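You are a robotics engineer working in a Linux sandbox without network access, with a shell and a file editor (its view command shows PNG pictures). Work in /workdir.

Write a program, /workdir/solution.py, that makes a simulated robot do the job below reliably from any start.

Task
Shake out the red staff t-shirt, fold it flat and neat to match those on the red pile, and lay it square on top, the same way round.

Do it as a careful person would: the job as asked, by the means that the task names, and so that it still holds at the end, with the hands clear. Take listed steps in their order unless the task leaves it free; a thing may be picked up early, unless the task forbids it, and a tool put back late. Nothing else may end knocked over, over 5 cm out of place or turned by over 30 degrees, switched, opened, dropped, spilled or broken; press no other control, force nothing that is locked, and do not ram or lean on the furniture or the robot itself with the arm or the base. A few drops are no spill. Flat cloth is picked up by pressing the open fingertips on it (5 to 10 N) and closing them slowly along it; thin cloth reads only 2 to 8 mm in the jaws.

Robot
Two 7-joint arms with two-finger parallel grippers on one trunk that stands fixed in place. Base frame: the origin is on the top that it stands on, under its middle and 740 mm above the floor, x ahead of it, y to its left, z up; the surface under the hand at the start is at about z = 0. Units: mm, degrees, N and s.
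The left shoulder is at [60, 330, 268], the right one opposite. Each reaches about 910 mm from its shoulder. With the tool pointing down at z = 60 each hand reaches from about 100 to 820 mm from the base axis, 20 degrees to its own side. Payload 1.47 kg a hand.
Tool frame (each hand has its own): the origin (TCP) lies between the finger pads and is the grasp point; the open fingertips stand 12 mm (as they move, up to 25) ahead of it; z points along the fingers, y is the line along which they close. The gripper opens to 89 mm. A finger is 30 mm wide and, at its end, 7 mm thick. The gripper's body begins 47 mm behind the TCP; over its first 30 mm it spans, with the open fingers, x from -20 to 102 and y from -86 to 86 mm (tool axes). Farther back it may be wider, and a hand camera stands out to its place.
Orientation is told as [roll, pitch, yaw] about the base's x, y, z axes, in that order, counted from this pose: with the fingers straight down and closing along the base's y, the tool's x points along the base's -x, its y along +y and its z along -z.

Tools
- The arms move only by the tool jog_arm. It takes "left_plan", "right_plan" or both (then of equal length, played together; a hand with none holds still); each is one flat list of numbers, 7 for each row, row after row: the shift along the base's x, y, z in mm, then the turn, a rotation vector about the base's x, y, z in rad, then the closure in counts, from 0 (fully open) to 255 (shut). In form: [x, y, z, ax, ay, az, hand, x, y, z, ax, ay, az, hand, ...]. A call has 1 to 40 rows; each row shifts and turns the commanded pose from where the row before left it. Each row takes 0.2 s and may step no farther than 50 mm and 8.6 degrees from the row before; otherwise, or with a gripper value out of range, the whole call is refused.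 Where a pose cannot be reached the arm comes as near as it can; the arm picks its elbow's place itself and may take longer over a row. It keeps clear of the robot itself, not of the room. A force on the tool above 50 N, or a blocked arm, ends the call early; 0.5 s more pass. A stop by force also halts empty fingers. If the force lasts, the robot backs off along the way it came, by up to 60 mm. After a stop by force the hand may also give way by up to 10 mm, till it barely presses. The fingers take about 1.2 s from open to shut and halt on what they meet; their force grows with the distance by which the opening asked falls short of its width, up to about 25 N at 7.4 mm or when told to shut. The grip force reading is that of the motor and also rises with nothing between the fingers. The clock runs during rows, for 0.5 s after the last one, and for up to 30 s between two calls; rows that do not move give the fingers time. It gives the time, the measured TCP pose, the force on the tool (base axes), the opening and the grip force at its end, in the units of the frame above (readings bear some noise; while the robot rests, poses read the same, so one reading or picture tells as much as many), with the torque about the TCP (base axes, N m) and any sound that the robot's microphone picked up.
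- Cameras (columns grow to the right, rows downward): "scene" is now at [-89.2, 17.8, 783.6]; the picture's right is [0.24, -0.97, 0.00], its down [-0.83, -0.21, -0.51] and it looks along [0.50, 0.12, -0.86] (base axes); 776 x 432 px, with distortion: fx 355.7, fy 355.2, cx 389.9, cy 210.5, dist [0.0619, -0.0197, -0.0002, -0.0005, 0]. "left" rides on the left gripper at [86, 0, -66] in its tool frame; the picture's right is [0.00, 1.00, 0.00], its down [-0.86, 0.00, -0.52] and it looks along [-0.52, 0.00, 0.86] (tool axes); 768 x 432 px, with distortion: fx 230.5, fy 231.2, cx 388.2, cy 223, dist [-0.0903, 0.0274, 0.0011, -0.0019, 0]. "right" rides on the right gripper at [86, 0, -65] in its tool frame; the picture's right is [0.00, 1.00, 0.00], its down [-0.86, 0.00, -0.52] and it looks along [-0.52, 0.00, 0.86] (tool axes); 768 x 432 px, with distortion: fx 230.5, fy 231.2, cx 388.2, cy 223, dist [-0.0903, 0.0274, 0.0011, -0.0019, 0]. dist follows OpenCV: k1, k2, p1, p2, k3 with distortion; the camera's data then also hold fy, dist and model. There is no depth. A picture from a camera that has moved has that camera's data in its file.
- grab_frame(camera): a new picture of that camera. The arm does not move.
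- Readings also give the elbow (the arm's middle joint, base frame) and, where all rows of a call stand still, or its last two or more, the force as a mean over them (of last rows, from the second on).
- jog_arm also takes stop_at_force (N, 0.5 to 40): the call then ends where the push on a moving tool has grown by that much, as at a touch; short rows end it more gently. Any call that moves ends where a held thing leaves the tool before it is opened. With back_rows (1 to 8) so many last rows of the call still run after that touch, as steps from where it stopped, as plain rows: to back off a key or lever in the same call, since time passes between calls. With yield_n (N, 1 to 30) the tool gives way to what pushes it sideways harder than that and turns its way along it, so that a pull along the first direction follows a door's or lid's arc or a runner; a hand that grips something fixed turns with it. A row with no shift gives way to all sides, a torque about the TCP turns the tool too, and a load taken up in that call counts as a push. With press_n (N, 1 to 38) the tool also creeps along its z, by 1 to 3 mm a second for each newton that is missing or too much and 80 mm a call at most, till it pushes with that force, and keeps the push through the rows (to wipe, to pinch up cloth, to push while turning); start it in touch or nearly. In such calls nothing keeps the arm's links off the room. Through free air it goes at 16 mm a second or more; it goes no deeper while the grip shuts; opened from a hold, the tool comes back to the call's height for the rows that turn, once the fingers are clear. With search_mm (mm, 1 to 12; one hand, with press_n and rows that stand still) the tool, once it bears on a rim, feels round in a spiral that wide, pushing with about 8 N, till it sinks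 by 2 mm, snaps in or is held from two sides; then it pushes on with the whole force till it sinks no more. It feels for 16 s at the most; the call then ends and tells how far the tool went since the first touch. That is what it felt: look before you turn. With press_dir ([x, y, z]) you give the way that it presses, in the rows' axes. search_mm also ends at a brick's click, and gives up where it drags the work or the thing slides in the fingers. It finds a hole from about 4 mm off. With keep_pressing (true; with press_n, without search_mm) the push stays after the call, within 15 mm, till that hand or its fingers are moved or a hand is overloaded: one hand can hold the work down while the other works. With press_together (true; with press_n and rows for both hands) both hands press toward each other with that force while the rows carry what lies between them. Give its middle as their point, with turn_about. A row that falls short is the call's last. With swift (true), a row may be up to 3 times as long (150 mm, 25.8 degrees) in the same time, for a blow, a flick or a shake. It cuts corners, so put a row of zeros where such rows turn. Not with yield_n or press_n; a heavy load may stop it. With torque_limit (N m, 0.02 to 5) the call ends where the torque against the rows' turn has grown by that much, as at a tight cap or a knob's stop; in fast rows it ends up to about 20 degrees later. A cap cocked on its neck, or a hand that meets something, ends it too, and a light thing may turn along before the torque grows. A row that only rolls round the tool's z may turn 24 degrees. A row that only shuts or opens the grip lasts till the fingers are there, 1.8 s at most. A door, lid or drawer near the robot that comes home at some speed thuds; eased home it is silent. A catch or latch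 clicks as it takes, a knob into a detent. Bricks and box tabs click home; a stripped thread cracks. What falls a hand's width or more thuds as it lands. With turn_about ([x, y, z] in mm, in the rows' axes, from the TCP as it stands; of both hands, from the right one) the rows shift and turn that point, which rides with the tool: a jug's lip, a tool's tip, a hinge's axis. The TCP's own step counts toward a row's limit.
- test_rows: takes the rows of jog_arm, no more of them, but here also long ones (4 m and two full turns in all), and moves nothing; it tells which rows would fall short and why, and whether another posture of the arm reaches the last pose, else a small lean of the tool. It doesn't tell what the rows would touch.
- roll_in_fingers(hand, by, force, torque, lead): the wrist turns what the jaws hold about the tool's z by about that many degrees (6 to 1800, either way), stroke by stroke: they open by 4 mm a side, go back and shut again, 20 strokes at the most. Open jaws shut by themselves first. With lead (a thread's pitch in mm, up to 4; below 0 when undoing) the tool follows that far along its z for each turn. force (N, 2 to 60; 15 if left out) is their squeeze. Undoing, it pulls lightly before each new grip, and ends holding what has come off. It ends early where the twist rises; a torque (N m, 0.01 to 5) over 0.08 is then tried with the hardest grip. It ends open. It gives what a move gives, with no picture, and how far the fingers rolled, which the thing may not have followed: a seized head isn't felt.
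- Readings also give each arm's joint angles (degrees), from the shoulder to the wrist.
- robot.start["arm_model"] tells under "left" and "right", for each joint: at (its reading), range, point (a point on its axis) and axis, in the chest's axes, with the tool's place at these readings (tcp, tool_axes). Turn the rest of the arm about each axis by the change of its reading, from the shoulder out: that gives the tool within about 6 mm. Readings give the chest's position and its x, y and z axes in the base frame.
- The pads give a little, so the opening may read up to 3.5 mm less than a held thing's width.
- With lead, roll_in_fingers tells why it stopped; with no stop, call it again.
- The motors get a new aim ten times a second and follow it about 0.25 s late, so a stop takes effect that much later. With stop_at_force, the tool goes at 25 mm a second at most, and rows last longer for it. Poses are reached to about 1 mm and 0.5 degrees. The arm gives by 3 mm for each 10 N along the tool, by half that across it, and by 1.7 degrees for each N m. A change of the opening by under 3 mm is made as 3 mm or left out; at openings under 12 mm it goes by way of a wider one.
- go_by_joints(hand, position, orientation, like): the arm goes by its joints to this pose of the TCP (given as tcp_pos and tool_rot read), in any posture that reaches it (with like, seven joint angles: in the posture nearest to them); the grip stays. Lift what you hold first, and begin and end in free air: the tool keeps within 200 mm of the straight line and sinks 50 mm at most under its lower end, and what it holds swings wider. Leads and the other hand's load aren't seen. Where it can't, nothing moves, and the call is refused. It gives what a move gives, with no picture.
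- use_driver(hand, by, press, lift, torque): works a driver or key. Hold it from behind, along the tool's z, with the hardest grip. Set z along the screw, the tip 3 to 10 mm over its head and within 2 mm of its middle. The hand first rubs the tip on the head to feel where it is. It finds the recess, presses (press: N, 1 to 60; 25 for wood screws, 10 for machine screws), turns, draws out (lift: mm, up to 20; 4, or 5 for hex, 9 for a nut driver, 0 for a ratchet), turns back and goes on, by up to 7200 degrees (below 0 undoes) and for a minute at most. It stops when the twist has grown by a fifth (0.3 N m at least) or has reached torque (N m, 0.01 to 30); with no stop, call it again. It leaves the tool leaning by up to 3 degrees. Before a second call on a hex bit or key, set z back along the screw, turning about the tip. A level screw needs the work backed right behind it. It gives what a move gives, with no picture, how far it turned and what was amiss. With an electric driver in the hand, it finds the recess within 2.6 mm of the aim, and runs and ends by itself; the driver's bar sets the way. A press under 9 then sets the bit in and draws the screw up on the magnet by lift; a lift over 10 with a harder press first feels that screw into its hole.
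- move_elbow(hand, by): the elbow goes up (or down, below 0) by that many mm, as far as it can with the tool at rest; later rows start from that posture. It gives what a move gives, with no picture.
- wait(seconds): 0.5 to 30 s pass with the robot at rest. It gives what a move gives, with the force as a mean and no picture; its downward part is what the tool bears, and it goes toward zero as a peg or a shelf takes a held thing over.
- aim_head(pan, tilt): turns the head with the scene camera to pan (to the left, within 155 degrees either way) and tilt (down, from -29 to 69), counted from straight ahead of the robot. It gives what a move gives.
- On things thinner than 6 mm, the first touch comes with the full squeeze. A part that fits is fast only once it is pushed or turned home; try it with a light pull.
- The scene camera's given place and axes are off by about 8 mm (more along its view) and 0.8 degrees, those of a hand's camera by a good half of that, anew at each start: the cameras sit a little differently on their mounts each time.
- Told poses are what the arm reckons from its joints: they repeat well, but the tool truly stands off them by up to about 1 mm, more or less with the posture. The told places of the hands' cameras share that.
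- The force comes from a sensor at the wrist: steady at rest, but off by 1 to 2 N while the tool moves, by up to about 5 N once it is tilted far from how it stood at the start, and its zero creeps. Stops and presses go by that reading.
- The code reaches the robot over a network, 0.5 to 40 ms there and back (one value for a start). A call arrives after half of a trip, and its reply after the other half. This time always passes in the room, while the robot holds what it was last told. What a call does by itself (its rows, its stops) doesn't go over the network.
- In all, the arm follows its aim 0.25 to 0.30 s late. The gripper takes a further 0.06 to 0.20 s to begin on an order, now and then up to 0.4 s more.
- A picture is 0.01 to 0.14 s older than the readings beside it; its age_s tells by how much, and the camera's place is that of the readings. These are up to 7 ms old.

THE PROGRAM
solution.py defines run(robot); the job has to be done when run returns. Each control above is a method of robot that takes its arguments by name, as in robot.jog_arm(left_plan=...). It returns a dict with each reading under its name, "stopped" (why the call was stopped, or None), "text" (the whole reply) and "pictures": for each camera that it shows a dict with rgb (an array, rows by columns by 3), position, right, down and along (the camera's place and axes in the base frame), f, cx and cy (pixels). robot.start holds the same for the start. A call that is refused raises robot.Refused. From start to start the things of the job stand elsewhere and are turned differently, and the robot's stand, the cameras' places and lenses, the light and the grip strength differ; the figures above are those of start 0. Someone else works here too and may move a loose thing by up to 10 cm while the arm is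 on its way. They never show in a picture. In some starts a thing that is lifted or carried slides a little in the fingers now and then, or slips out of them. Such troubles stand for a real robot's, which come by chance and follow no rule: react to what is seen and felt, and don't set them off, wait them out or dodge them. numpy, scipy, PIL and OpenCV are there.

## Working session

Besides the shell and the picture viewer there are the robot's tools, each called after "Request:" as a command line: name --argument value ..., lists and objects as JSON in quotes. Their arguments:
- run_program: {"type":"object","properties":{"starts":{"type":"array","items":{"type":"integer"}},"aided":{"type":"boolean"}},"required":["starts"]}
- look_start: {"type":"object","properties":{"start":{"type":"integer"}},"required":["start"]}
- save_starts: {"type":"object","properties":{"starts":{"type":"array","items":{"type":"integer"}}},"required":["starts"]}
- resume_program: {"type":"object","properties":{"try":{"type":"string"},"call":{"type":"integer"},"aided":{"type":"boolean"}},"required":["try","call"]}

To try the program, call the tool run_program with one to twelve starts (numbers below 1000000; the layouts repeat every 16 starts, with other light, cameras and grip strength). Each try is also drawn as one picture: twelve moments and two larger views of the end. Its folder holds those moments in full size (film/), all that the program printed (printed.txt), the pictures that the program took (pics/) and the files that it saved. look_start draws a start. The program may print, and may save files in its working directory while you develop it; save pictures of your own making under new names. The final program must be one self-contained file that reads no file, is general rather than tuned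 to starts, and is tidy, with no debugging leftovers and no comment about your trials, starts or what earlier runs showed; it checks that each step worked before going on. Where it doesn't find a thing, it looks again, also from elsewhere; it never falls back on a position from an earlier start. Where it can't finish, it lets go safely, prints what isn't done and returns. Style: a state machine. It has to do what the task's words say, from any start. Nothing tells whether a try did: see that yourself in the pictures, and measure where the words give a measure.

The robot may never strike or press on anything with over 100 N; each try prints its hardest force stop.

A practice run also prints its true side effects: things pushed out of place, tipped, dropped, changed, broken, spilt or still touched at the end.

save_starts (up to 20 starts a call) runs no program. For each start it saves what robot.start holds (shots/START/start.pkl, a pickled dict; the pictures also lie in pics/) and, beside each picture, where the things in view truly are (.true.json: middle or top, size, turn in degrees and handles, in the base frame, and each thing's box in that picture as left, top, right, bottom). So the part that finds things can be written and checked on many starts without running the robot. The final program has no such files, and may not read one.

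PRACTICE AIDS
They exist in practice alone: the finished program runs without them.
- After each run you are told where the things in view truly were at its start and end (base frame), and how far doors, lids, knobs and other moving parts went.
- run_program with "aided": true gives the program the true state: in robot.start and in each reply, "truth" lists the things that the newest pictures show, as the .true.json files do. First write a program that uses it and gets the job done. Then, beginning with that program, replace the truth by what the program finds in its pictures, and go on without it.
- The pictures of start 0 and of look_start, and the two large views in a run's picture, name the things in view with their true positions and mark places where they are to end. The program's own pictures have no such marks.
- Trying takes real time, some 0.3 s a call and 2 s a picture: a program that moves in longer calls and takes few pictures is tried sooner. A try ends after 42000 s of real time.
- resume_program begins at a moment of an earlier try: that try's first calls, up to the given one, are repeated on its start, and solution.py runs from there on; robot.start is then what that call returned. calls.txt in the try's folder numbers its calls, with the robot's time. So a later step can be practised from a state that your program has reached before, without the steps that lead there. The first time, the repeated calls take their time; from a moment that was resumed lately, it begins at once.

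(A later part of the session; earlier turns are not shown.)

```bash
cd /workdir && cat dev/base.py dev/see.py
```

```text
"""Shake out a crumpled t-shirt, fold it and lay it on its pile."""
from dataclasses import dataclass

import cv2
import numpy as np
from scipy.optimize import least_squares
from scipy.spatial.transform import Rotation

HANDS = ("left", "right")
SIDE = {"left": 1, "right": -1}
OPEN, SHUT = 0, 255
TIP = 25.0          # shut fingertips ahead of the TCP
TOOL_DOWN = np.diag([-1.0, 1.0, -1.0])
UP = np.array([0.0, 0.0, 1.0])


# ---------------------------------------------------------------- geometry

def vec(x, y, z=0.0):
    return np.array([x, y, z], float)


def level(azimuth):
    """The level unit vector at this azimuth."""
    return vec(np.cos(np.radians(azimuth)), np.sin(np.radians(azimuth)))


def azimuth_of(v):
    return np.degrees(np.arctan2(v[1], v[0]))


def wrap(angle):
    return (angle + 180.0) % 360.0 - 180.0


def tool(yaw=0.0, tilt=0.0, toward=0.0):
    """A tool turned by yaw, whose fingers then lean by tilt toward an azimuth."""
    lean = Rotation.from_rotvec(-np.radians(tilt) * level(toward + 90))
    return (lean * Rotation.from_euler("z", yaw, degrees=True)).as_matrix() @ TOOL_DOWN


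def reaching(hand, pos, yaw, least=0, toward=None):
    """A tool turned by yaw that leans no more than the arm needs to reach pos with ease."""
    d = pos - vec(60, 330 * SIDE[hand], 268)

    def arm_length(rot):
        wrist = d - 247 * rot[:, 2]
        axial = wrist @ rot[:, 2]
        return np.hypot(axial, np.linalg.norm(wrist - axial * rot[:, 2]) - 76)
    options = [tool(yaw, tilt, azimuth_of(d) if toward is None else toward) for tilt in range(least, 80, 2)]
    return next((rot for rot in options if arm_length(rot) < 600), min(options, key=arm_length))


def project(cam, points):
    """Pixels of base-frame points; far outside the picture where unseen."""
    d = np.asarray(points, float) - cam["position"]
    depth = d @ cam["along"]
    x = d @ cam["right"] / np.maximum(depth, 1.0)
    y = d @ cam["down"] / np.maximum(depth, 1.0)
    k1, k2, p1, p2, k3 = cam["dist"]
    r2 = x * x + y * y
    gain = 1 + k1 * r2 + k2 * r2 ** 2 + k3 * r2 ** 3
    u = cam["f"] * (x * gain + 2 * p1 * x * y + p2 * (r2 + 2 * x * x)) + cam["cx"]
    v = cam["fy"] * (y * gain + p1 * (r2 + 2 * y * y) + 2 * p2 * x * y) + cam["cy"]
    corner = (cam["cx"] ** 2 + cam["cy"] ** 2) / cam["f"] ** 2
    unseen = (depth <= 1.0) | (r2 > 1.4 * corner)
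    return np.stack([np.where(unseen, -1e4, u), np.where(unseen, -1e4, v)], -1)


def axes_of(cam):
    return np.stack([cam["right"], cam["down"], cam["along"]], 1)


def remounted(cam, error):
    """The camera, turned by error[:3] and shifted by error[3:] in its own axes."""
    right, down, along = (axes_of(cam) @ Rotation.from_rotvec(error[:3]).as_matrix()).T
    return {**cam, "right": right, "down": down, "along": along,
            "position": cam["position"] + axes_of(cam) @ error[3:]}


def mount_error(cams, marks, height):
    """How a hand camera sits off its mount, from where it saw one mark of known height."""
    usual = np.array([0.005, 0.005, 0.005, 3.0, 3.0, 6.0])
    sights = [axes_of(cam).T @ (mark - cam["position"]) for cam, mark in zip(cams, marks)]

    def misfit(error):
        spots = []
        for cam, sight in zip(cams, sights):
            cam = remounted(cam, error)
            ray = axes_of(cam) @ sight
            spots.append(cam["position"] + ray * (height - cam["position"][2]) / ray[2])
        return np.concatenate([(spots - np.mean(spots, 0)).ravel(), error / usual])
    return least_squares(misfit, np.zeros(6), x_scale=usual).x


# ------------------------------------------------------------------ vision

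class View:
    """A picture redrawn to scale on a plane.

    Rows run along `ahead`, columns along `aside`, both counted in mm from `origin`.
    """

    def __init__(self, cam, origin, ahead, aside, reach, pixel=2.0):
        self.origin, self.ahead, self.aside, self.pixel = origin, ahead, aside, pixel
        self.s, self.t = np.meshgrid(np.arange(-reach[0], reach[0] + 0.1, pixel),
                                     np.arange(-reach[1], reach[1] + 0.1, pixel), indexing="ij")
        self.points = self.point(self.s[..., None], self.t[..., None])
        uv = project(cam, self.points).astype(np.float32)
        height, width = cam["rgb"].shape[:2]
        self.seen = (uv >= 0).all(-1) & (uv[..., 0] < width - 1) & (uv[..., 1] < height - 1)
        smooth = cv2.GaussianBlur(cam["rgb"].astype(np.float32), (0, 0), 0.6)
        self.rgb = cv2.remap(smooth, uv[..., 0], uv[..., 1], cv2.INTER_LINEAR) + 4.0
        r, g, b = np.moveaxis(self.rgb, -1, 0)
        self.red = self.seen & (r > 1.6 * g) & (g - b < 0.2 * (r - b))

    @classmethod
    def flat(cls, cam, origin, azimuth, reach, pixel=2.0):
        return cls(cam, origin, level(azimuth), level(azimuth + 90), reach, pixel)

    def point(self, s, t):
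        return self.origin + s * self.ahead + t * self.aside

    def centre(self, mask):
        return self.points[mask].mean(0)

    def area(self, mask):
        return mask.sum() * self.pixel ** 2

    def disc(self, size):
        n = 2 * int(size / self.pixel / 2) + 1
        return cv2.getStructuringElement(cv2.MORPH_ELLIPSE, (n, n))

    def opened(self, mask, size):
        return cv2.morphologyEx(mask.astype(np.uint8), cv2.MORPH_OPEN, self.disc(size)) > 0

    def closed(self, mask, size):
        return cv2.morphologyEx(mask.astype(np.uint8), cv2.MORPH_CLOSE, self.disc(size)) > 0

    def grown(self, mask, by):
        return cv2.dilate(mask.astype(np.uint8), self.disc(2 * by)) > 0

    def blobs(self, mask, least):
        """The connected parts of a mask of at least that area, the largest first."""
        _, labels, stats, _ = cv2.connectedComponentsWithStats(mask.astype(np.uint8), connectivity=4)
        areas = stats[1:, cv2.CC_STAT_AREA] * self.pixel ** 2
        return [labels == i + 1 for i in np.argsort(-areas) if areas[i] >= least]


def filled(mask):
    """The mask with its holes shut."""
    outlines, _ = cv2.findContours(mask.astype(np.uint8), cv2.RETR_EXTERNAL, cv2.CHAIN_APPROX_NONE)
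    return cv2.drawContours(np.zeros(mask.shape, np.uint8), outlines, -1, 1, cv2.FILLED) > 0


def cloth_of(view):
    """Red cloth, with its print."""
    red = view.opened(view.red, 6)
    holes = filled(red) & ~red
    for hole in view.blobs(holes, 26000):
        holes &= ~hole
    return red | holes


def ink_of(view):
    """The pale print that red cloth encloses."""
    cloth = cloth_of(view)
    if not (cloth & view.red).any():
        return cloth
    green = view.rgb[..., 1]
    dark = np.median(green[cloth & view.red])
    inside = cloth & ~view.red
    if not inside.any():
        return inside
    pale = np.percentile(green[inside], 90)
    return inside & (green > max((dark + pale) / 2, 1.5 * dark))


def logos_in(view):
    """The solid parts of prints, the largest first."""
    return view.blobs(view.opened(ink_of(view), 14), 1500)


@dataclass
class Pile:
    """The top shirt of the pile: the middle of its top, and where its collar points."""
    centre: np.ndarray
    azimuth: float
    length: float
    width: float
    logo: np.ndarray

    @classmethod
    def between(cls, sightings):
        """The mean of several sightings."""
        centre, length, width, logo, collar = (np.mean(values, 0) for values in zip(
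            *[(p.centre, p.length, p.width, p.logo, level(p.azimuth)) for p in sightings]))
        return cls(centre, azimuth_of(collar) % 360, length, width, logo)

    def at(self, along, across, up=0.0):
        """A point counted toward the collar, toward the left hand's side, and upward."""
        return self.centre + along * level(self.azimuth) + across * level(self.azimuth - 90) + up * UP

    def place_of(self, point):
        """How far a point lies toward the collar and toward the left hand's side."""
        d = point - self.centre
        return d @ level(self.azimuth), d @ level(self.azimuth - 90)

    def covers(self, points, margin):
        d = points - self.centre
        return ((np.abs(d @ level(self.azimuth)) < self.length / 2 + margin)
                & (np.abs(d @ level(self.azimuth + 90)) < self.width / 2 + margin))


def find_logo(cam, near, reach):
    """The middle of the largest print on the level plane through `near`."""
    view = View.flat(cam, near, 0, (reach, reach), 2.0)
    logos = logos_in(view)
    return view.centre(logos[0]) if logos else None


def find_pile(cam, logo):
    """The folded shirt that bears this print, from a picture taken above it."""
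    view = View.flat(cam, logo, 0, (340, 340), 1.5)
    middle = (view.s.shape[0] // 2, view.s.shape[1] // 2)
    shirt = [b for b in view.blobs(view.opened(cloth_of(view), 30), 30000) if b[middle]]
    if not shirt:
        return None
    shirt = view.grown(shirt[0], 12) & cloth_of(view)
    (x, y), sides, turn = cv2.minAreaRect(view.points[shirt][:, :2].astype(np.float32))
    length, width = max(sides), min(sides)
    if view.area(shirt) < 0.85 * length * width:
        return None
    centre = vec(x, y, logo[2])
    azimuth = turn if sides[0] > sides[1] else turn + 90
    along = (view.points[shirt] - centre) @ level(azimuth)
    if (along > length / 2 - 20).sum() > (along < 20 - length / 2).sum():
        azimuth += 180                                          # the collar end is cut away
    return Pile(centre, azimuth % 360, length, width, logo)


def hidden_by(pile, cam, view, margin):
    """The part of a view that the pile takes up."""
    hidden = np.zeros(view.red.shape, bool)
    sight = view.points - cam["position"]
    for z in np.linspace(0, pile.centre[2], 4):
        reach = (z - cam["position"][2]) / sight[..., 2:]
        hidden |= pile.covers(cam["position"] + reach * sight, margin)
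    return hidden


def loose_cloth(cam, view, pile, least):
    """The largest piece of red cloth in a view, apart from the pile."""
    cloth = cloth_of(view) & ~hidden_by(pile, cam, view, 20)
    pieces = view.blobs(cloth, least)
    return pieces[0] if pieces else None


def find_tip(view, cloth, outward, near=None, within=70):
    """The point of the cloth farthest along `outward`, and the azimuth from it into the cloth."""
    points = view.points[view.opened(cloth, 8)]
    options = points
    if near is not None:
        options = points[np.linalg.norm(points - near, axis=1) < within]
    if len(options) == 0:
        return None
    reach = options @ level(outward)
    tip = options[reach > reach.max() - 4].mean(0)
    body = points[np.linalg.norm(points - tip, axis=1) < 55].mean(0)
    return tip, azimuth_of(body - tip)


def hangs_open(cam, left, right):
    """How much of the space under the two hands the cloth fills, and its print if that shows."""
    view = View(cam, (left + right) / 2 - 330 * UP, UP, level(azimuth_of(left - right)), (330, 330), 3.0)
    half = np.linalg.norm(left - right) / 2
    under = (np.abs(view.t) < half - 50) & (view.s > -170) & (view.s < 250)
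    fill = (cloth_of(view) & under).sum() / under.sum()
    logos = [view.centre(b) - view.origin for b in logos_in(view)]
    logos = [p for p in logos if abs(p @ view.aside) < 70 and p[2] > -190]
    return fill, bool(logos)


def lowest_tip(cam, pile, top, aside, reach, bias=0.0):
    """The tip of cloth that hangs lowest in the upright plane through `top`, and its lowest point.

    With a bias, tips that lie farther along `aside` count as lower.
    """
    view = View(cam, vec(top[0], top[1], top[2] / 2), UP, aside, (top[2] / 2, reach), 3.0)
    cloth = loose_cloth(cam, view, pile, 8000)
    if cloth is None:
        return None
    points = view.points[view.opened(cloth, 9)]
    depth = bias * (points @ aside) - points[:, 2]
    return points[depth > depth.max() - 4].mean(0), points[:, 2].min()


def print_slant(view, logo):
    """By how many degrees the lines of a print are turned from the view's rows."""
    ink = view.points[ink_of(view)] - logo
    ink = ink[(np.abs(ink @ view.aside) < 110) & (np.abs(ink @ view.ahead) < 80)]

    def sharpness(angle):
        rows = ink @ level(azimuth_of(view.ahead) + angle)
        counts = np.histogram(rows, np.arange(-110, 111))[0].astype(np.float32)
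        return np.sum(cv2.GaussianBlur(counts[None], (0, 0), 2.0) ** 2)
    return max(np.arange(-12, 12.1, 0.5), key=sharpness)
```

```bash
cd /workdir && cat dev/arms.py
```

```text
# ------------------------------------------------------------------ motion

class Setback(Exception):
    """A step did not work; the shirt has to be taken up afresh."""


@dataclass
class Pose:
    """A waypoint of one hand. What is left out stays as it is."""
    pos: np.ndarray = None
    rot: np.ndarray = None
    grip: int = None


def fingertips(at, rot):
    """The waypoint that brings the shut fingertips to a point."""
    return Pose(at - TIP * rot[:, 2], rot)


def camera_over(point, yaw):
    """The waypoint that brings an upright hand's camera to a point."""
    return Pose(point + 86 * level(yaw) - 66 * UP, tool(yaw))


class Arms:
    """Moves the hands through waypoints and keeps the latest readings."""

    def __init__(self, robot):
        self.robot = robot
        self.now = robot.start
        self.aim = {h: self.measured(h) for h in HANDS}
        self.mount_errors = {}
        self.grip = {h: int(np.clip(255 * (1 - self.width(h) / 89), 0, 255)) for h in HANDS}

    def measured(self, hand):
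        rot = Rotation.from_euler("xyz", self.now[hand + "_tool_rot"], degrees=True).as_matrix()
        return np.array(self.now[hand + "_tcp_pos"], float), rot @ TOOL_DOWN

    def pos(self, hand):
        return self.aim[hand][0].copy()

    def width(self, hand):
        return self.now[hand + "_width"]

    def force(self, hand):
        return np.array(self.now[hand + "_force"], float)

    def holds(self, hand):
        return self.grip[hand] == SHUT and self.width(hand) > 0.6

    def look(self, camera):
        cam = self.robot.grab_frame(camera=camera)["pictures"][camera]
        return remounted(cam, self.mount_errors.get(camera, np.zeros(6)))

    def look_ahead(self, pan, tilt):
        if np.abs(np.subtract(self.now["head pan, tilt"], (pan, tilt))).max() > 1:
            self.now = self.robot.aim_head(pan=pan, tilt=tilt)
        return self.look("scene")

    def legs(self, hand, path):
        """The shift, turn and closure of each leg of a path, and the pose at its end."""
        (pos, rot), grip, legs = self.aim[hand], self.grip[hand], []
        for pose in path:
            to_pos = pos if pose.pos is None else pose.pos
            to_rot = rot if pose.rot is None else pose.rot
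            grip = grip if pose.grip is None else pose.grip
            legs.append((to_pos - pos, Rotation.from_matrix(to_rot @ rot.T).as_rotvec(), grip))
            pos, rot = to_pos, to_rot
        return legs, (pos, rot)

    def move(self, paths, step=48.0, turn=8.4, rows=1, **options):
        """Plays the hands' paths together, leg by leg. True if they arrived."""
        plans = {h: self.legs(h, p if isinstance(p, list) else [p]) for h, p in paths.items()}
        counts = np.max([[max(np.linalg.norm(shift) / step, np.degrees(np.linalg.norm(swing)) / turn)
                          for shift, swing, _ in legs] for legs, _ in plans.values()], 0)
        counts = np.maximum(np.ceil(counts), rows).astype(int)
        table = {h: [[*(shift / n), *(swing / n), grip]
                     for (shift, swing, grip), n in zip(legs, counts) for _ in range(n)]
                 for h, (legs, _) in plans.items()}
        for first in range(0, counts.sum(), 40):
            chunk = {h + "_plan": [float(x) for row in table[h][first:first + 40] for x in row] for h in table}
            self.now = self.robot.jog_arm(**chunk, **options)
            if self.now["stopped"]:
                break
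        arrived = not self.now["stopped"]
        for hand, (legs, end) in plans.items():
            self.grip[hand] = legs[-1][2]
            pos, rot = self.measured(hand)
            off = (np.linalg.norm(pos - end[0]) > 12
                   or Rotation.from_matrix(rot @ end[1].T).magnitude() > np.radians(5))
            pressed = "press_n" in options
            self.aim[hand] = (pos, rot) if off or pressed or self.now["stopped"] else end
            arrived = arrived and (pressed or not off)
        return arrived

    def carry(self, paths, **options):
        """Moves with the cloth, and makes sure that it is still held."""
        held = [h for h in HANDS if self.holds(h)]
        arrived = self.move(paths, **options)
        if any(self.grip[h] == SHUT and not self.holds(h) for h in held):
            raise Setback("the shirt slipped out of the fingers")
        return arrived

    def touch(self, hands, force):
        """Lets the fingertips sink until they bear on what lies under them."""
        for _ in range(6):
            self.move({h: Pose() for h in hands}, rows=4, press_n=force)
            if all(self.force(h)[2] > force / 2 for h in hands):
                return
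        raise Setback("the fingertips found nothing to bear on")

    def pinch(self, hands):
        """Presses the open fingertips on flat cloth and closes them along it."""
        self.touch(hands, 6)
        self.move({h: [Pose(), Pose(grip=SHUT)] for h in hands}, press_n=6)
        return all(self.holds(h) for h in hands)

    def set_posture(self, hand, pos, like):
        self.now = self.robot.go_by_joints(hand=hand, position=list(pos), orientation=[0, 0, 0], like=like)
        self.aim[hand] = self.measured(hand)
```

```bash
cd /workdir && cat dev/job.py; cat dev/exp.py; cat solution.py; cat dev/mk.py
```

```text
# ----------------------------------------------------------------- the job

PARK = {"left": vec(280, 330, 380), "right": vec(330, -420, 380)}
ELBOW_OUT = [50, -45, -25, 122, -18, 100, -150]
TABLE_GAZE = (0, 55)
CURTAIN_GAZE = (0, 36)
BEFORE_PINCH = 27.0     # height of the TCP over flat cloth at which open fingertips are about to touch it


def note(*a): pass


class Job:
    """Each state is a method that returns the next state."""

    def __init__(self, robot):
        self.arms = Arms(robot)
        self.pile = None
        self.span = None
        self.corner_tries = 0

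    # ---- shared steps

    def both(self, waypoints, **options):
        """Carries the shirt along waypoints(hand, side)."""
        return self.arms.carry({h: waypoints(h, SIDE[h]) for h in HANDS}, **options)

    def park(self):
        self.arms.move({h: Pose(PARK[h], tool(), OPEN) for h in HANDS})

    def let_go(self, away, grip=120):
        arms = self.arms
        arms.move({h: [Pose(grip=grip), Pose(arms.pos(h) + away)] for h in HANDS})

    def stretch(self, most, pull=2.5):
        """Parts the hands until the cloth between them is taut. Gives their distance."""
        arms = self.arms
        line = arms.pos("left") - arms.pos("right")
        span = np.linalg.norm(line)
        line /= span

        def tension():
            return (arms.force("right") - arms.force("left")) @ line / 2
        while span < most and tension() < pull:
            step = 14 if tension() > 0.6 or 370 < span < 480 else 30
            span += step
            self.both(lambda h, s: Pose(arms.pos(h) + s * step / 2 * line))
        return span

    # ---- finding the pile

    def survey(self):
        """Finds the pile, feels its height, and learns on it how the right hand's camera sits."""
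        arms = self.arms
        for hand in HANDS:
            if abs(arms.now[hand + "_joint angles"][0] - ELBOW_OUT[0]) > 50:
                arms.set_posture(hand, PARK[hand], ELBOW_OUT)
        self.park()
        cam = arms.look_ahead(*TABLE_GAZE)
        rough = find_pile(cam, find_logo(cam, vec(450, -50, 35), 500))
        note("rough", rough)
        cams = []
        for along, across, up, turn in ((0, 110, 340, 90), (-130, 0, 300, 0), (-60, -60, 300, -90), (-110, 50, 220, 45)):
            arms.move({"right": camera_over(rough.at(along, across, up), wrap(rough.azimuth) + turn)})
            cams.append(arms.look("right"))
        arms.move({"right": Pose(rough.at(0, 0, 50), grip=SHUT)})
        arms.touch(["right"], 4)
        height = arms.pos("right")[2] - TIP
        arms.move({"right": Pose(rough.at(0, 0, 250), tool(), OPEN)})
        near = vec(*rough.logo[:2], height)
        marks = [find_logo(cam, near, 150) for cam in cams]
        arms.mount_errors["right"] = error = mount_error(cams, marks, height)
        cams = [remounted(cam, error) for cam in cams[:2]]
        self.pile = Pile.between([find_pile(cam, find_logo(cam, near, 150)) for cam in cams])
        note("pile", self.pile, "error", np.round(error * [57, 57, 57, 1, 1, 1], 2))
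        return self.grab

    # ---- opening the shirt

    def find_heap(self, cam):
        """The middle of the loose shirt, and a spot halfway to its rim on the side away from the pile."""
        view = View.flat(cam, vec(380, 0, 55), 0, (300, 400), 3.0)
        heap = loose_cloth(cam, view, self.pile, 8000)
        if heap is None:
            raise Setback("the shirt is not in sight")
        middle = view.centre(heap)
        away = level(azimuth_of(middle - self.pile.centre) - 6)
        return middle, middle + 0.55 * ((view.points[heap] - middle) @ away).max() * away

    def grab(self):
        """Takes the heap by its top."""
        arms = self.arms
        middle, _ = self.find_heap(arms.look_ahead(*TABLE_GAZE))
        for height in (98, 65, 35):
            arms.move({"right": Pose(vec(middle[0], middle[1], 300), tool(0, -5), OPEN)})
            middle, spot = self.find_heap(arms.look("right"))
            note("heap", middle.round(), spot.round())
            arms.move({"right": [Pose(vec(*spot[:2], 200), tool()), Pose(vec(*spot[:2], height)), Pose(grip=SHUT)]})
            if arms.holds("right"):
                return self.first_corner
        raise Setback("the heap could not be gripped")

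    def take_tip(self, hand, tip, outward):
        """Looks closely at a tip of the cloth that lies on the table, and pinches it."""
        arms = self.arms
        inward = outward + 180
        for _ in range(2):
            arms.carry({hand: Pose(tip + 20 * level(inward) + 120 * UP, tool(np.clip(wrap(inward), -35, 35)), 80)})
            view = View.flat(arms.look(hand), tip, 0, (130, 130), 1.5)
            found = find_tip(view, cloth_of(view), outward, tip)
            if found is None:
                break
            tip, inward = found
            note("tip", tip.round(), round(inward))
            spot = vec(*(tip + 22 * level(inward))[:2], BEFORE_PINCH)
            arms.carry({hand: [Pose(spot + 40 * UP, tool(np.clip(wrap(inward), -35, 35))), Pose(spot)]})
            if arms.pinch([hand]):
                return
        raise Setback("a corner could not be pinched")

    def trailing_tip(self, outward):
        """The tip of the cloth on the table that lies farthest toward that azimuth."""
        cam = self.arms.look_ahead(*TABLE_GAZE)
        view = View.flat(cam, vec(330, 0, 5), 0, (210, 230), 2.0)
        cloth = loose_cloth(cam, view, self.pile, 2000)
        found = None if cloth is None else find_tip(view, cloth, outward)
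        if found is None:
            raise Setback("no corner came to lie on the table")
        note("trailing", found[0].round(), round(found[1]))
        return found[0]

    def first_corner(self):
        """The shirt hangs from the right hand. Its lowest tip is drawn over the table for the left to take."""
        arms, heading = self.arms, -48
        top = vec(290, 40, 800)
        arms.carry({"right": [Pose(vec(300, 50, 450)), Pose(top, tool(0, 70, 45)), Pose()],
                    "left": [Pose(vec(260, 400, 300)), Pose(vec(260, 400, 150), tool(0, 50, -80), 80), Pose()]},
                   rows=[1, 1, 3])
        found = lowest_tip(arms.look("left"), self.pile, top + vec(15, 15), level(0), 200)
        if found is None:
            raise Setback("the shirt does not hang from the hand")
        length = top[2] - found[1]
        note("hang", found[0].round(), round(length))
        start = vec(225, 85, length + 15)
        end = start + 370 * level(heading) - 225 * UP
        arms.carry({"right": [Pose(start + 40 * UP, tool(0, 50, 45)), Pose(start, tool(0, 45, 45)), Pose(end, tool(0, 10, 45))],
                    "left": [Pose(vec(280, 350, 250), tool()), Pose(), Pose()]})
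        self.take_tip("left", self.trailing_tip(heading + 180), heading + 180)
        self.span = length - 100
        arms.carry({"left": Pose(vec(300, 100, 250)), "right": Pose(vec(400, -220, 480))})
        self.corner_tries = 0
        return self.second_corner

    def second_corner(self):
        """The shirt hangs stretched between the hands. The right one changes over to its lowest tip."""
        arms, span = self.arms, self.span

        def curtain(x, left_y, z, raised):
            ends = {"left": vec(x, left_y, z), "right": vec(x, left_y - np.sqrt(span ** 2 - raised ** 2), z + raised)}
            return {h: Pose(ends[h], reaching(h, ends[h], 0)) for h in HANDS}
        raised = 50
        arms.carry(curtain(440, span / 2, 620, raised))
        span = self.stretch(820) - 15
        left = arms.pos("left")
        found = lowest_tip(arms.look_ahead(*CURTAIN_GAZE), self.pile, vec(425, 0, 700), level(90), 450, bias=0.6)
        if found is None:
            raise Setback("the shirt does not hang between the hands")
        tip, lowest = found
        depth, aside = left[2] - tip[2], np.clip(left[1] - tip[1], 120, 300)
        note("curtain", round(span), tip.round(), round(lowest), "depth", round(depth))
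        path = [curtain(x, aside, depth + z, raised) for x, z in ((240, 90), (195, 30), (260, -10), (520, -200))]
        self.both(lambda h, s: [poses[h] for poses in path])
        tip = self.trailing_tip(155)
        drop = self.pile.at(0, 0, 100)
        arms.carry({"right": [Pose(drop), Pose(grip=60), Pose(drop + vec(-40, 0, 130))]})
        self.take_tip("right", tip, 155)
        self.corner_tries += 1
        return self.shake_out

    def shake_out(self):
        """Holds the shirt up, shakes it, and sees whether it hangs by its hem."""
        arms = self.arms
        arms.carry({"left": [Pose(vec(400, 200, 350), tool(40, 10)), Pose(vec(330, 178, 760), tool(70, 55))],
                    "right": [Pose(vec(330, -130, 350), tool(-40, 10)), Pose(vec(330, -178, 760), tool(-70, 55))]})
        self.span = self.stretch(470)
        up = {h: arms.pos(h) for h in HANDS}
        self.both(lambda h, s: [Pose(up[h] - 110 * UP), Pose(), Pose(up[h]), Pose()] * 2, step=150, swift=True)
        fill, front = hangs_open(arms.look_ahead(*CURTAIN_GAZE), up["left"], up["right"])
        note("open", round(self.span), round(fill, 2), front)
        if self.span < 470 and fill > 0.9 and front:
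            return self.spread
        if self.corner_tries >= 4:
            raise Setback("the shirt would not hang open")
        self.span -= 10
        return self.second_corner

    # ---- folding

    def abreast(self, middle, half, turn, path, **options):
        """Carries the shirt along the pile's length, one hand on each side of the line `middle`.

        The path gives (along, up) of the fingertips: once for both, or the left's and then the right's.
        """
        def waypoints(hand, side):
            places = [p[:2] if hand == "left" else p[-2:] for p in path]
            tips = [self.pile.at(along, middle + side * half, up) for along, up in places]
            yaw = wrap(self.pile.azimuth + 180) + side * turn
            return [fingertips(tip, reaching(hand, tip + TIP * UP, yaw)) for tip in tips]
        self.both(waypoints, **options)

    def look_down(self, along, across):
        """A picture of the shirt from above. The left hand waits beside it."""
        pile, yaw = self.pile, wrap(self.pile.azimuth + 90)
        self.arms.move({"right": camera_over(pile.at(along, across, 330), yaw),
                        "left": Pose(pile.at(-110, 430, 170))})
        return self.arms.look("right")

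    def pinch_pair(self, spots, yaws, grip):
        arms = self.arms
        arms.move({h: [Pose(vec(*spots[h][:2], 200), tool(yaws[h]), grip), Pose(spots[h] + BEFORE_PINCH * UP)] for h in HANDS})
        if not arms.pinch(HANDS):
            raise Setback("the spread shirt could not be pinched")

    def spread(self):
        """Lays the shirt face up, half on the pile, with its top tucked under and its hem over the table's edge."""
        table = -self.pile.centre[2]
        self.abreast(129, self.span / 2 - 4, 70,
                     [(7, 660), (17, 616), (152, 481), (127, 446), (-298, 61, -298, 81), (-323, 30 + table, -323, 21)], step=40)
        self.let_go(120 * UP, 100)
        return self.fold_in_half

    def fold_in_half(self):
        """Lifts the shirt by its waist and lays it down doubled, with the chest on top."""
        pile, table = self.pile, -self.pile.centre[2]
        view = View.flat(self.look_down(0, 170), pile.at(10, 129), pile.azimuth, (200, 220), 1.5)
        logos = logos_in(view)
        if not logos:
            raise Setback("the spread shirt does not show its print")
        logo = view.centre(logos[0])
        slant = print_slant(view, logo)
        along, across = pile.place_of(logo)
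        note("spread logo", round(along), round(across), "slant", slant)
        waist = along - 124
        skew = 200 * np.tan(np.radians(slant))
        self.pinch_pair({"left": pile.at(waist + skew, across + 198, table), "right": pile.at(waist - skew, across - 208)},
                        {h: wrap(pile.azimuth + 180) + 90 * SIDE[h] for h in HANDS}, 110)
        self.abreast(110, 200, 90, [(-38, 160), (62, 400)])
        self.abreast(110, 215, 90, [(62, 400)])
        half = self.stretch(480, pull=1.8) / 2 - 3
        note("half", round(half))
        self.abreast(110, half, 90,
                     [(197, 401), (197, 356, 192, 356), (167, 311, 132, 311), (-103, 46, -138, 46), (-163, 16 + table, -163, 16)], step=35)
        self.let_go(100 * UP - 30 * level(pile.azimuth))
        return self.fold_sides

    def fold_sides(self):
        """Lifts the doubled shirt along one side's fold, and lays it on the pile, the other side tucked under."""
        arms, pile, table = self.arms, self.pile, -self.pile.centre[2]
        cam = self.look_down(-10, 240)
        logo = find_logo(cam, pile.at(-60, 115, 8), 120)
        if logo is None:
            raise Setback("the doubled shirt does not show its print")
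        line = pile.place_of(logo)[1] + 136
        view = View.flat(cam, pile.at(0, line, table + 10), pile.azimuth, (260, 12), 1.5)
        cloth = view.s[view.blobs(view.opened(view.red, 6), 0)[0]]
        ends = {"left": cloth.min() + 30, "right": min(cloth.max() - 25, cloth.min() + 272)}
        note("sheet logo", np.round(pile.place_of(logo)), "ends", round(cloth.min()), round(cloth.max()))
        yaws = {"left": wrap(pile.azimuth + 180), "right": wrap(pile.azimuth)}
        self.pinch_pair({h: pile.at(ends[h], line, table + 7) for h in HANDS}, yaws, 85)
        along = {"left": -124, "right": -124 + ends["right"] - ends["left"]}

        def sideways(path, **options):
            def waypoint(hand, across, up, lean):
                tip = pile.at(along[hand], across, up)
                return fingertips(tip, reaching(hand, tip + TIP * UP, yaws[hand], lean, pile.azimuth + 90))
            self.both(lambda h, s: [waypoint(h, *place) for place in path], **options)
        sideways([(200, 200, 0), (130, 450, 0), (200, 530, 0)])
        arms.look("right")
        arms.look_ahead(-10, 40)
        sideways([(95, 530, 0), (73, 483, 0), (-70, 362, 0), (-165, 272, 0), (-110, 258, 0), (74, 88, 20), (122, 18, 30)], step=35)
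        self.let_go(60 * UP + 50 * level(pile.azimuth - 90), 150)
        return self.inspect

    def inspect(self):
        pile = self.pile
        self.arms.move({"left": Pose(pile.at(-150, 400, 250), tool(46), OPEN),
                        "right": Pose(pile.at(60, 200, 250), grip=OPEN)})
        self.arms.move({"right": camera_over(pile.at(0, 110, 360), wrap(pile.azimuth + 90))})
        self.arms.look("right")
        self.arms.move({"right": camera_over(pile.at(-150, 0, 300), wrap(pile.azimuth))})
        self.arms.look("right")
        self.park()
        self.arms.look_ahead(-15, 52)
"""dev wrapper: logging, truth"""
import sys,time
sys.path[:0]=['/workdir/tools']
import numpy as np
from lib0 import log,which,aim,lean
class Spy:
    def __init__(s,r): s.r=r; s.start=r.start; s.T=None; s.t=0; s.npic=3
    def __getattr__(s,n):
        f=getattr(s.r,n)
        def g(**k):
            d=f(**k)
            if n=='grab_frame':
                t=d.get('truth') or []
                t=t.get('things',t) if isinstance(t,dict) else t
                t=[x for x in t if x['name'].startswith('red')]
                if t: s.T=t=t[0]; log('  pic',k['camera'],'own',np.array(t['own_corners']).astype(int).tolist(),'neck',np.array(t['neck']).astype(int).tolist(),'top',t['top_z'],'corners',np.array(t['corners']).astype(int).tolist())
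                else: log('  pic',k['camera'])
            elif n!='test_rows':
                s.t=d['time']; I=lambda x:[int(round(v)) for v in x]
                log(f"{n[:3]} t={d['time']}",*[f"{h[0].upper()}{I(d[h+'_tcp_pos'])}{I(d[h+'_tool_rot'])} F{d[h+'_force']} w{d[h+'_width']}" for h in('left','right')],d['stopped'] or '')
                last=d['text'].splitlines()[-1]
                if 'short' in last or 'reach' in last: log('   !!',last[:300])
            return d
        return g
def drive(job,state,most=30):
    for _ in range(most):
        if state is None: break
        log('==',state.__name__)
        try: state=state()
        except Exception as e:
            import traceback; log(traceback.format_exc()); print('END in',state.__name__,repr(e)); break
import sys
sys.path[:0]=['/workdir/dev','/workdir/tools']
import core
from x import *
core.note=log
def run(robot):
    j=Job(Spy(robot)); drive(j,j.survey)
# joins the parts
import sys
parts=sys.argv[1:] or ['base','see']
open('/workdir/dev/core.py','w').write(''.join(open(f'/workdir/dev/{p}.py').read() for p in parts))
```

```bash
cd /workdir && cat tools/sheet.py && cat dev/x.py && ls -d runs/* tries/* 2>/dev/null | tail -20; ls
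```

```text
import sys,glob,re; sys.path[:0]=['/workdir/tools','/workdir/dev']
from pv import *
LAY={**{k:'A' for k in (0,4,5,6,7,8,11,14,15)},1:'B',12:'B',2:'C',3:'D',9:'D',13:'D',10:'E'}
# usage: sheet.py out cols z scale reach run starts|all picks   pick = state:cam:index
def pics(d):
    """state -> list of (camera, file)"""
    files=sorted(glob.glob(d+'/pics/*.png')); files=[f for f in files if not f.split('/')[-1].startswith('000')]
    out=[]; st=None; k=0
    for l in open(d+'/log.txt'):
        if l.startswith('=='): st=l.split()[1]
        if l.startswith('  pic'):
            out.append((st,l.split()[1],files[k],l)); k+=1
    return out
def pick(d,p):
    st,cam,i=p.split(':'); f=[x[2] for x in pics(d) if x[0]==st and x[1]==cam]
    try: return f[int(i)]
    except IndexError: return None
def dirs(run,starts):
    ds=sorted(glob.glob(f'runs/{run}_start*'),key=lambda d:int(d.split('start')[1]))
    return [d for d in ds if starts=='all' or d.split('start')[1] in starts.split(',')]
def layout(d): return LAY[int(d.split('start')[1])%16]
if __name__=='__main__':
    out,cols,z,sc,reach,run,starts=sys.argv[1:8]; ims=[]
    for d in dirs(run,starts):
        for p in sys.argv[8:]:
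            f=pick(d,p)
            if not f: continue
            if z=='raw':
                im=cv2.imread(f); r=list(map(int,reach.split(','))); im=cv2.resize(im[r[1]:r[3],r[0]:r[2]],None,fx=float(sc),fy=float(sc),interpolation=cv2.INTER_AREA)
                cv2.putText(im,d.split('start')[1]+'/'+f.split('/')[-1][:-4],(4,14),0,0.5,(0,255,255),1); ims.append(im)
            else: ims.append(pv(f,float(z),PC[layout(d)],float(sc),tuple(map(int,reach.split(',')))))
    sheet(ims,int(cols),out)
"""helpers for resumed experiments"""
import sys
sys.path[:0]=['/workdir/dev','/workdir/tools']
from core import *
from exp import Spy,log,drive
PC={'A':(538,-194),'B':(574,-229),'C':(538,-265),'D':(467,-265),'E':(503,-229)}
def resumed(robot,lay,shut=HANDS):
    sp=Spy(robot); j=Job(sp); j.sp=sp
    j.pile=Pile(vec(*PC[lay],39),226.,365.,280.,None)
    for h in shut: j.arms.grip[h]=SHUT
    return j
def pair(c,heading,half,z,yaw,grip=None,lean_in=0):
    def f(h,s):
        p=vec(c[0],c[1],z)+s*half*level(heading+90)
        y=heading+(yaw[h] if isinstance(yaw,dict) else s*yaw)
        R=reaching(h,p,y)
        if lean_in: R=tool(0,lean_in,heading-90*s)@TOOL_DOWN.T@R
        return Pose(p,R,grip)
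    return f
def go(j,*fs,**k):
    return j.arms.move({h:[f(h,SIDE[h]) for f in fs] for h in HANDS},**k)
def tipped(h,tip,yaw,least=0,az=None):
    R=reaching(h,tip+25*UP,yaw,least)
    return Pose(tip-TIP*R[:,2],R)
def slay(j,off,half,Lh,bh=290,bf=-20,be=282):
    P=j.pile; a=j.arms
    def at(b,z,zr=0): return lambda h,s: tipped(h,P.at(b-188,off+s*half,z-39+(zr if s<0 else 0)),46+70*s)
    go(j,at(bh+30,Lh+70),at(bh+15,Lh+15),at(bh-20,Lh-10),at(bf,Lh-(bh-bf)+20),at(bf+20,Lh-(bh-bf)-5),at(be-70,80,20),at(be,14,39))
def side(j,pb,off0):
    P=j.pile; a=j.arms; Y={'left':46,'right':-134}
    def at(off,z,tl,tr=0):
        def f(h,s):
            R=tool(Y[h],tl if s>0 else tr,-44); return Pose(P.at(pb[h]-188,off,z)-TIP*R[:,2],R)
        return f
    return at
def along(j,off,half,yaw=70):
    P=j.pile
    def at(b,z,bl=None,zl=None):
        def f(h,s):
            bb,zz=(b if bl is None or s<0 else bl),(z if zl is None or s<0 else zl)
            return tipped(h,P.at(bb-188,off+s*half,zz-39),46+yaw*s)
        return f
    return at
def ba(j,p):
    d=p-j.pile.centre; return round(float(d@level(226))+188),round(float(d@level(136)))
def logo_from(j,b,off,z=40):
    a=j.arms; P=j.pile
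    a.move({'right':Pose(P.at(b-188,off,290)+vec(-20,0),tool(-10,-10)),'left':Pose(P.at(-100,480,200))})
    L=find_logo(a.look('right'),vec(*P.at(b-188,off)[:2],z),110); log('logo',ba(j,L)); return ba(j,L)
runs/019_start10
runs/020_start10
runs/021_start0
runs/021_start1
runs/021_start10
runs/021_start2
runs/021_start3
runs/021_start9
runs/022_start0
runs/022_start1
runs/022_start10
runs/022_start11
runs/022_start12
runs/022_start13
runs/022_start2
runs/022_start3
runs/022_start4
runs/022_start6
runs/022_start7
runs/022_start9
dev
dev_v1
pics
runs
shots
solution.py
start0
tools
viz
```

```bash
cd /workdir && python tools/sheet.py viz/a.png 4 39 0.8 330,330,110 022 all fold_in_half:right:0 && for s in 0 1 2 3 4 6 7 9 10 11 12 13; do echo "$s: $(grep -E '^(open|spread logo|half|sheet logo|curtain|hang)' runs/022_start$s/log.txt | tr '\n' ';')"; done
```

```text
(1587, 2116, 3)
0: hang [374.  55. 239.] 563;curtain 548 [425.  53. 265.] 264 depth 349;open 356 1.0 True;
1: hang [285.  55. 191.] 611;curtain 580 [425.  73. 266.] 264 depth 350;open 370 1.0 True;
2: hang [263.  55. 282.] 521;curtain 546 [425.  33. 335.] 333 depth 277;open 356 1.0 True;spread logo 26 66 slant 1.0;
3: hang [333.  55. 230.] 572;curtain 569 [425.  30. 296.] 294 depth 318;open 384 1.0 True;spread logo 33 108 slant -4.5;half 240;sheet logo [-60. 104.] ends -184 156;
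4: hang [364.  55. 224.] 578;curtain 563 [425.  56. 294.] 291 depth 321;open 356 1.0 True;
6: hang [276.  55. 272.] 530;curtain 415 [425. 240. 555.] 498 depth 65;
7: hang [270.  55. 203.] 599;curtain 556 [425.  38. 274.] 273 depth 342;open 356 1.0 True;
9: hang [372.  55. 222.] 581;curtain 554 [425.  38. 292.] 288 depth 323;open 370 1.0 True;
10: hang [384.  55. 209.] 593;curtain 548 [425.  71. 295.] 294 depth 321;open 356 1.0 True;spread logo 10 118 slant -10.0;half 240;sheet logo [-51. 104.] ends -170 162;
11: hang [213.  55. 203.] 599;curtain 572 [425.  35. 318.] 315 depth 298;open 356 1.0 True;spread logo 37 104 slant -5.0;half 232;sheet logo [-72. 100.] ends -180 139;
12: hang [268.  55. 179.] 623;curtain 610 [425.  30. 304.] 303 depth 311;open 414 1.0 True;
13: hang [364.  55. 227.] 575;curtain 544 [425.  51. 302.] 300 depth 314;open 356 0.99 True;spread logo -10 110 slant -3.5;half 233;sheet logo [-63. 104.] ends -180 144;
```

View /workdir/viz/a.png

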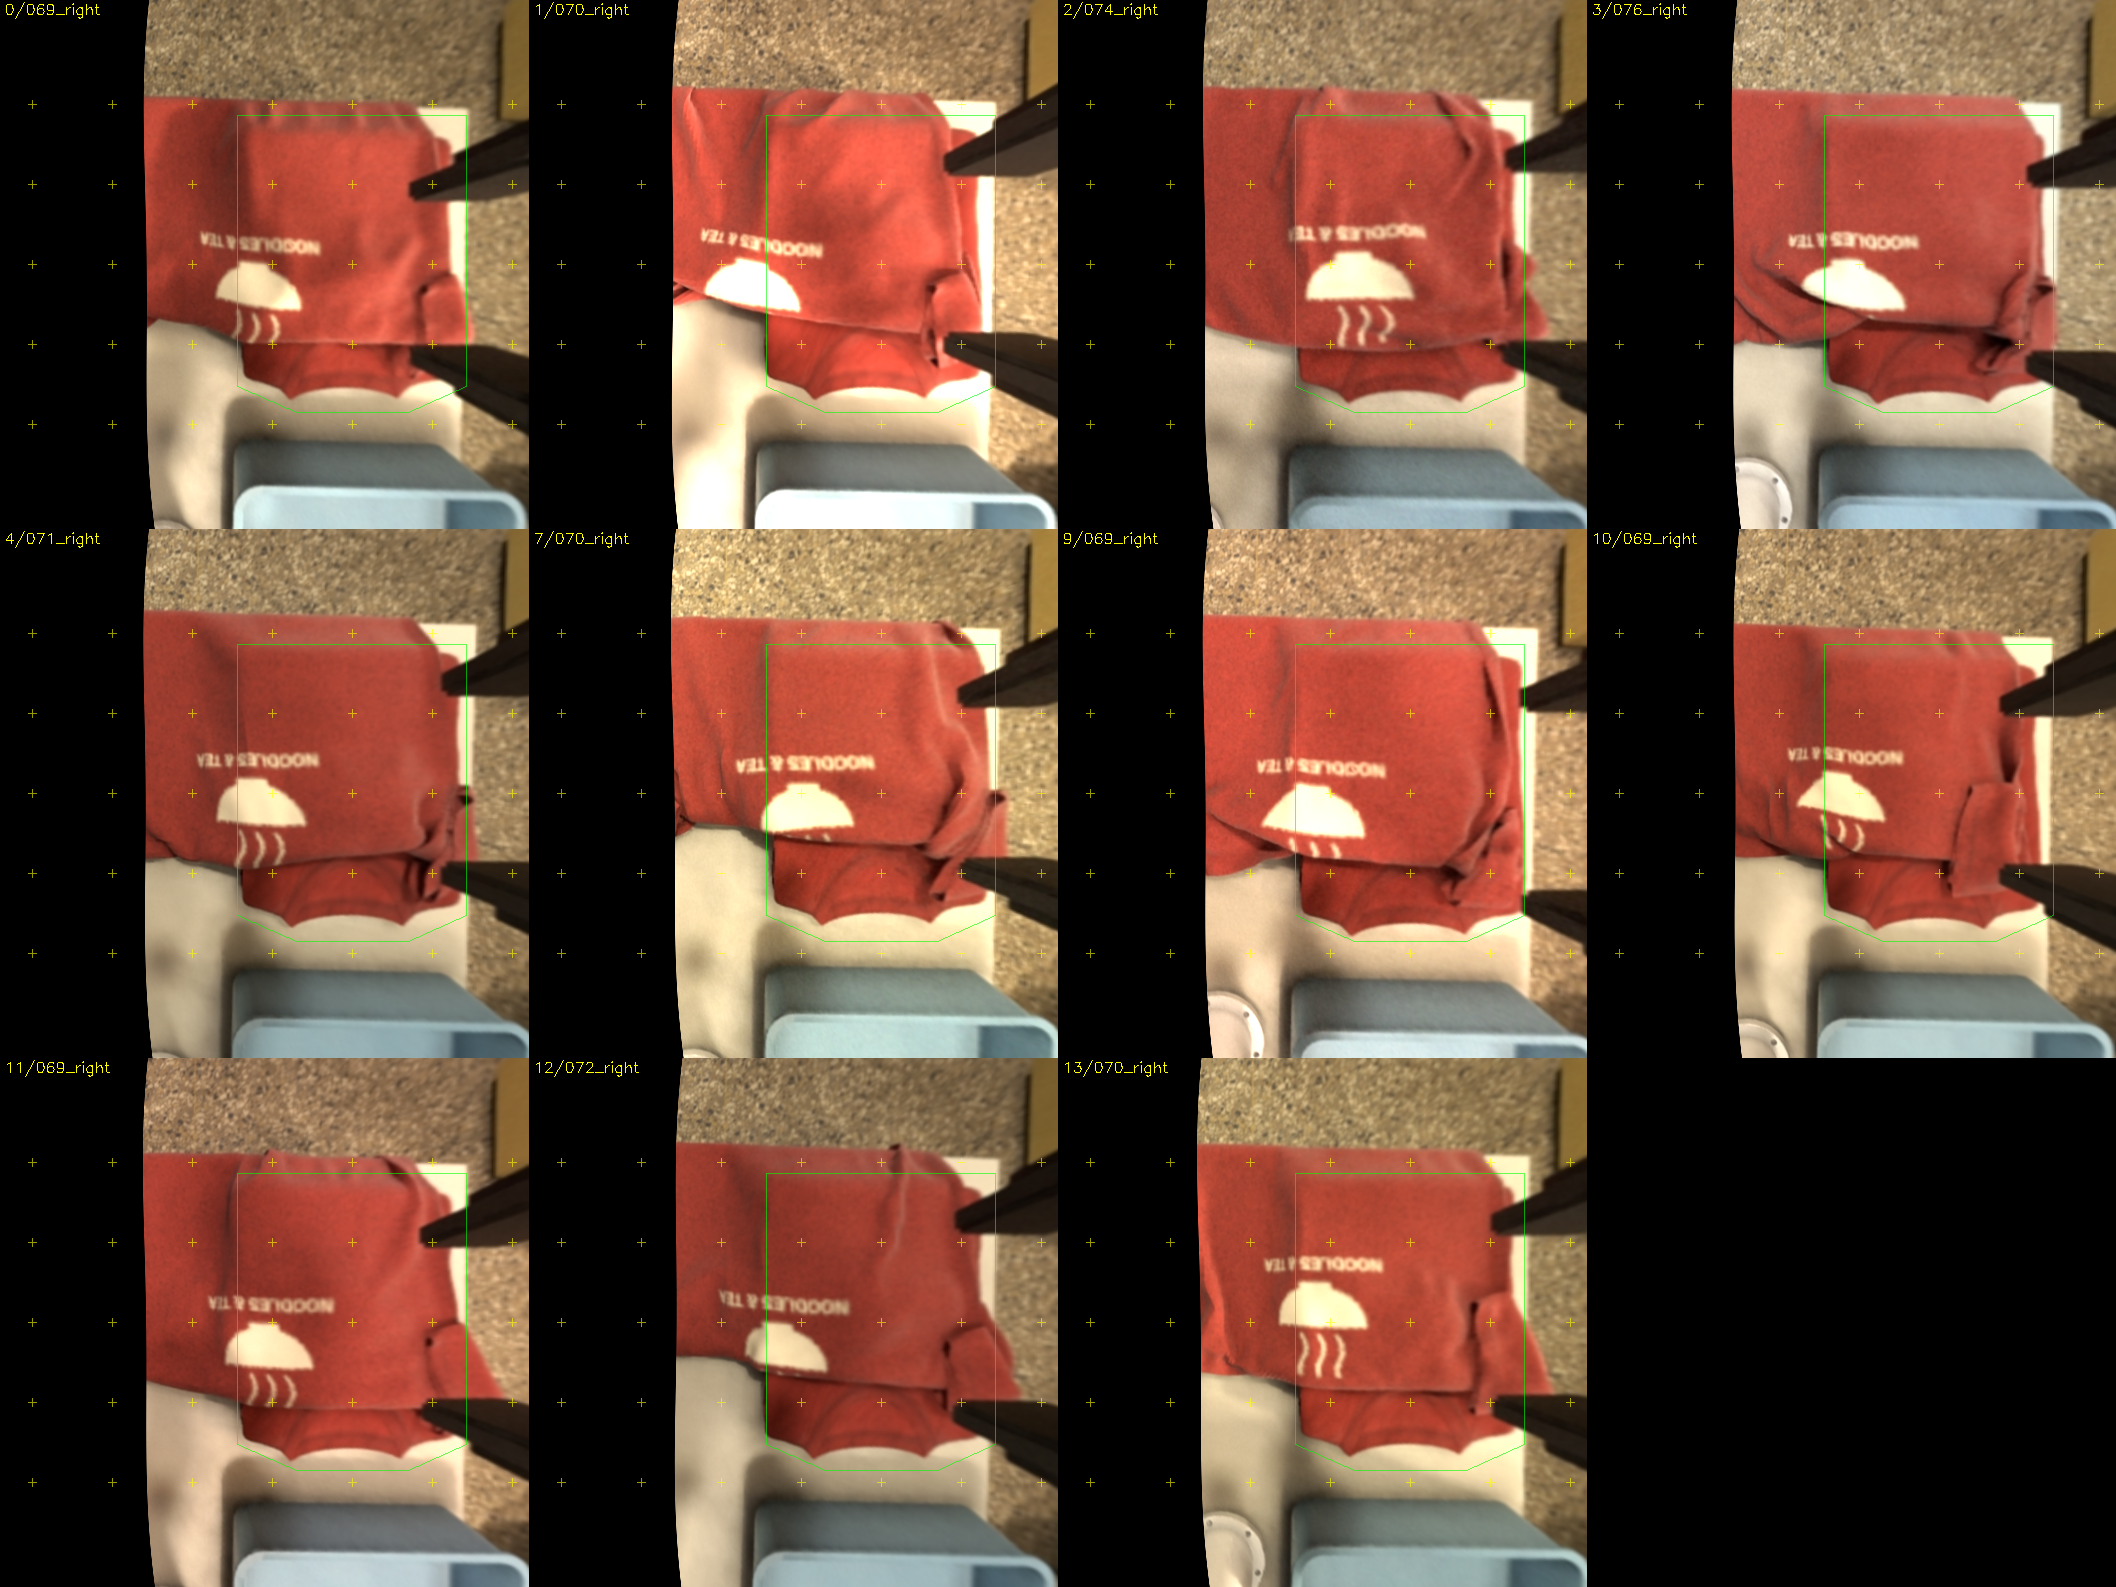

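```bash
cd /workdir && python tools/sheet.py viz/b.png 4 raw 0.9 120,0,660,432 022 all shake_out:scene:0 && python tools/sheet.py viz/c.png 4 55 1.0 250,260,20 022 3,10,11,13 fold_sides:right:0 inspect:right:0 inspect:right:1
```

```text
(1167, 1944, 3)
(1503, 2084, 3)
```

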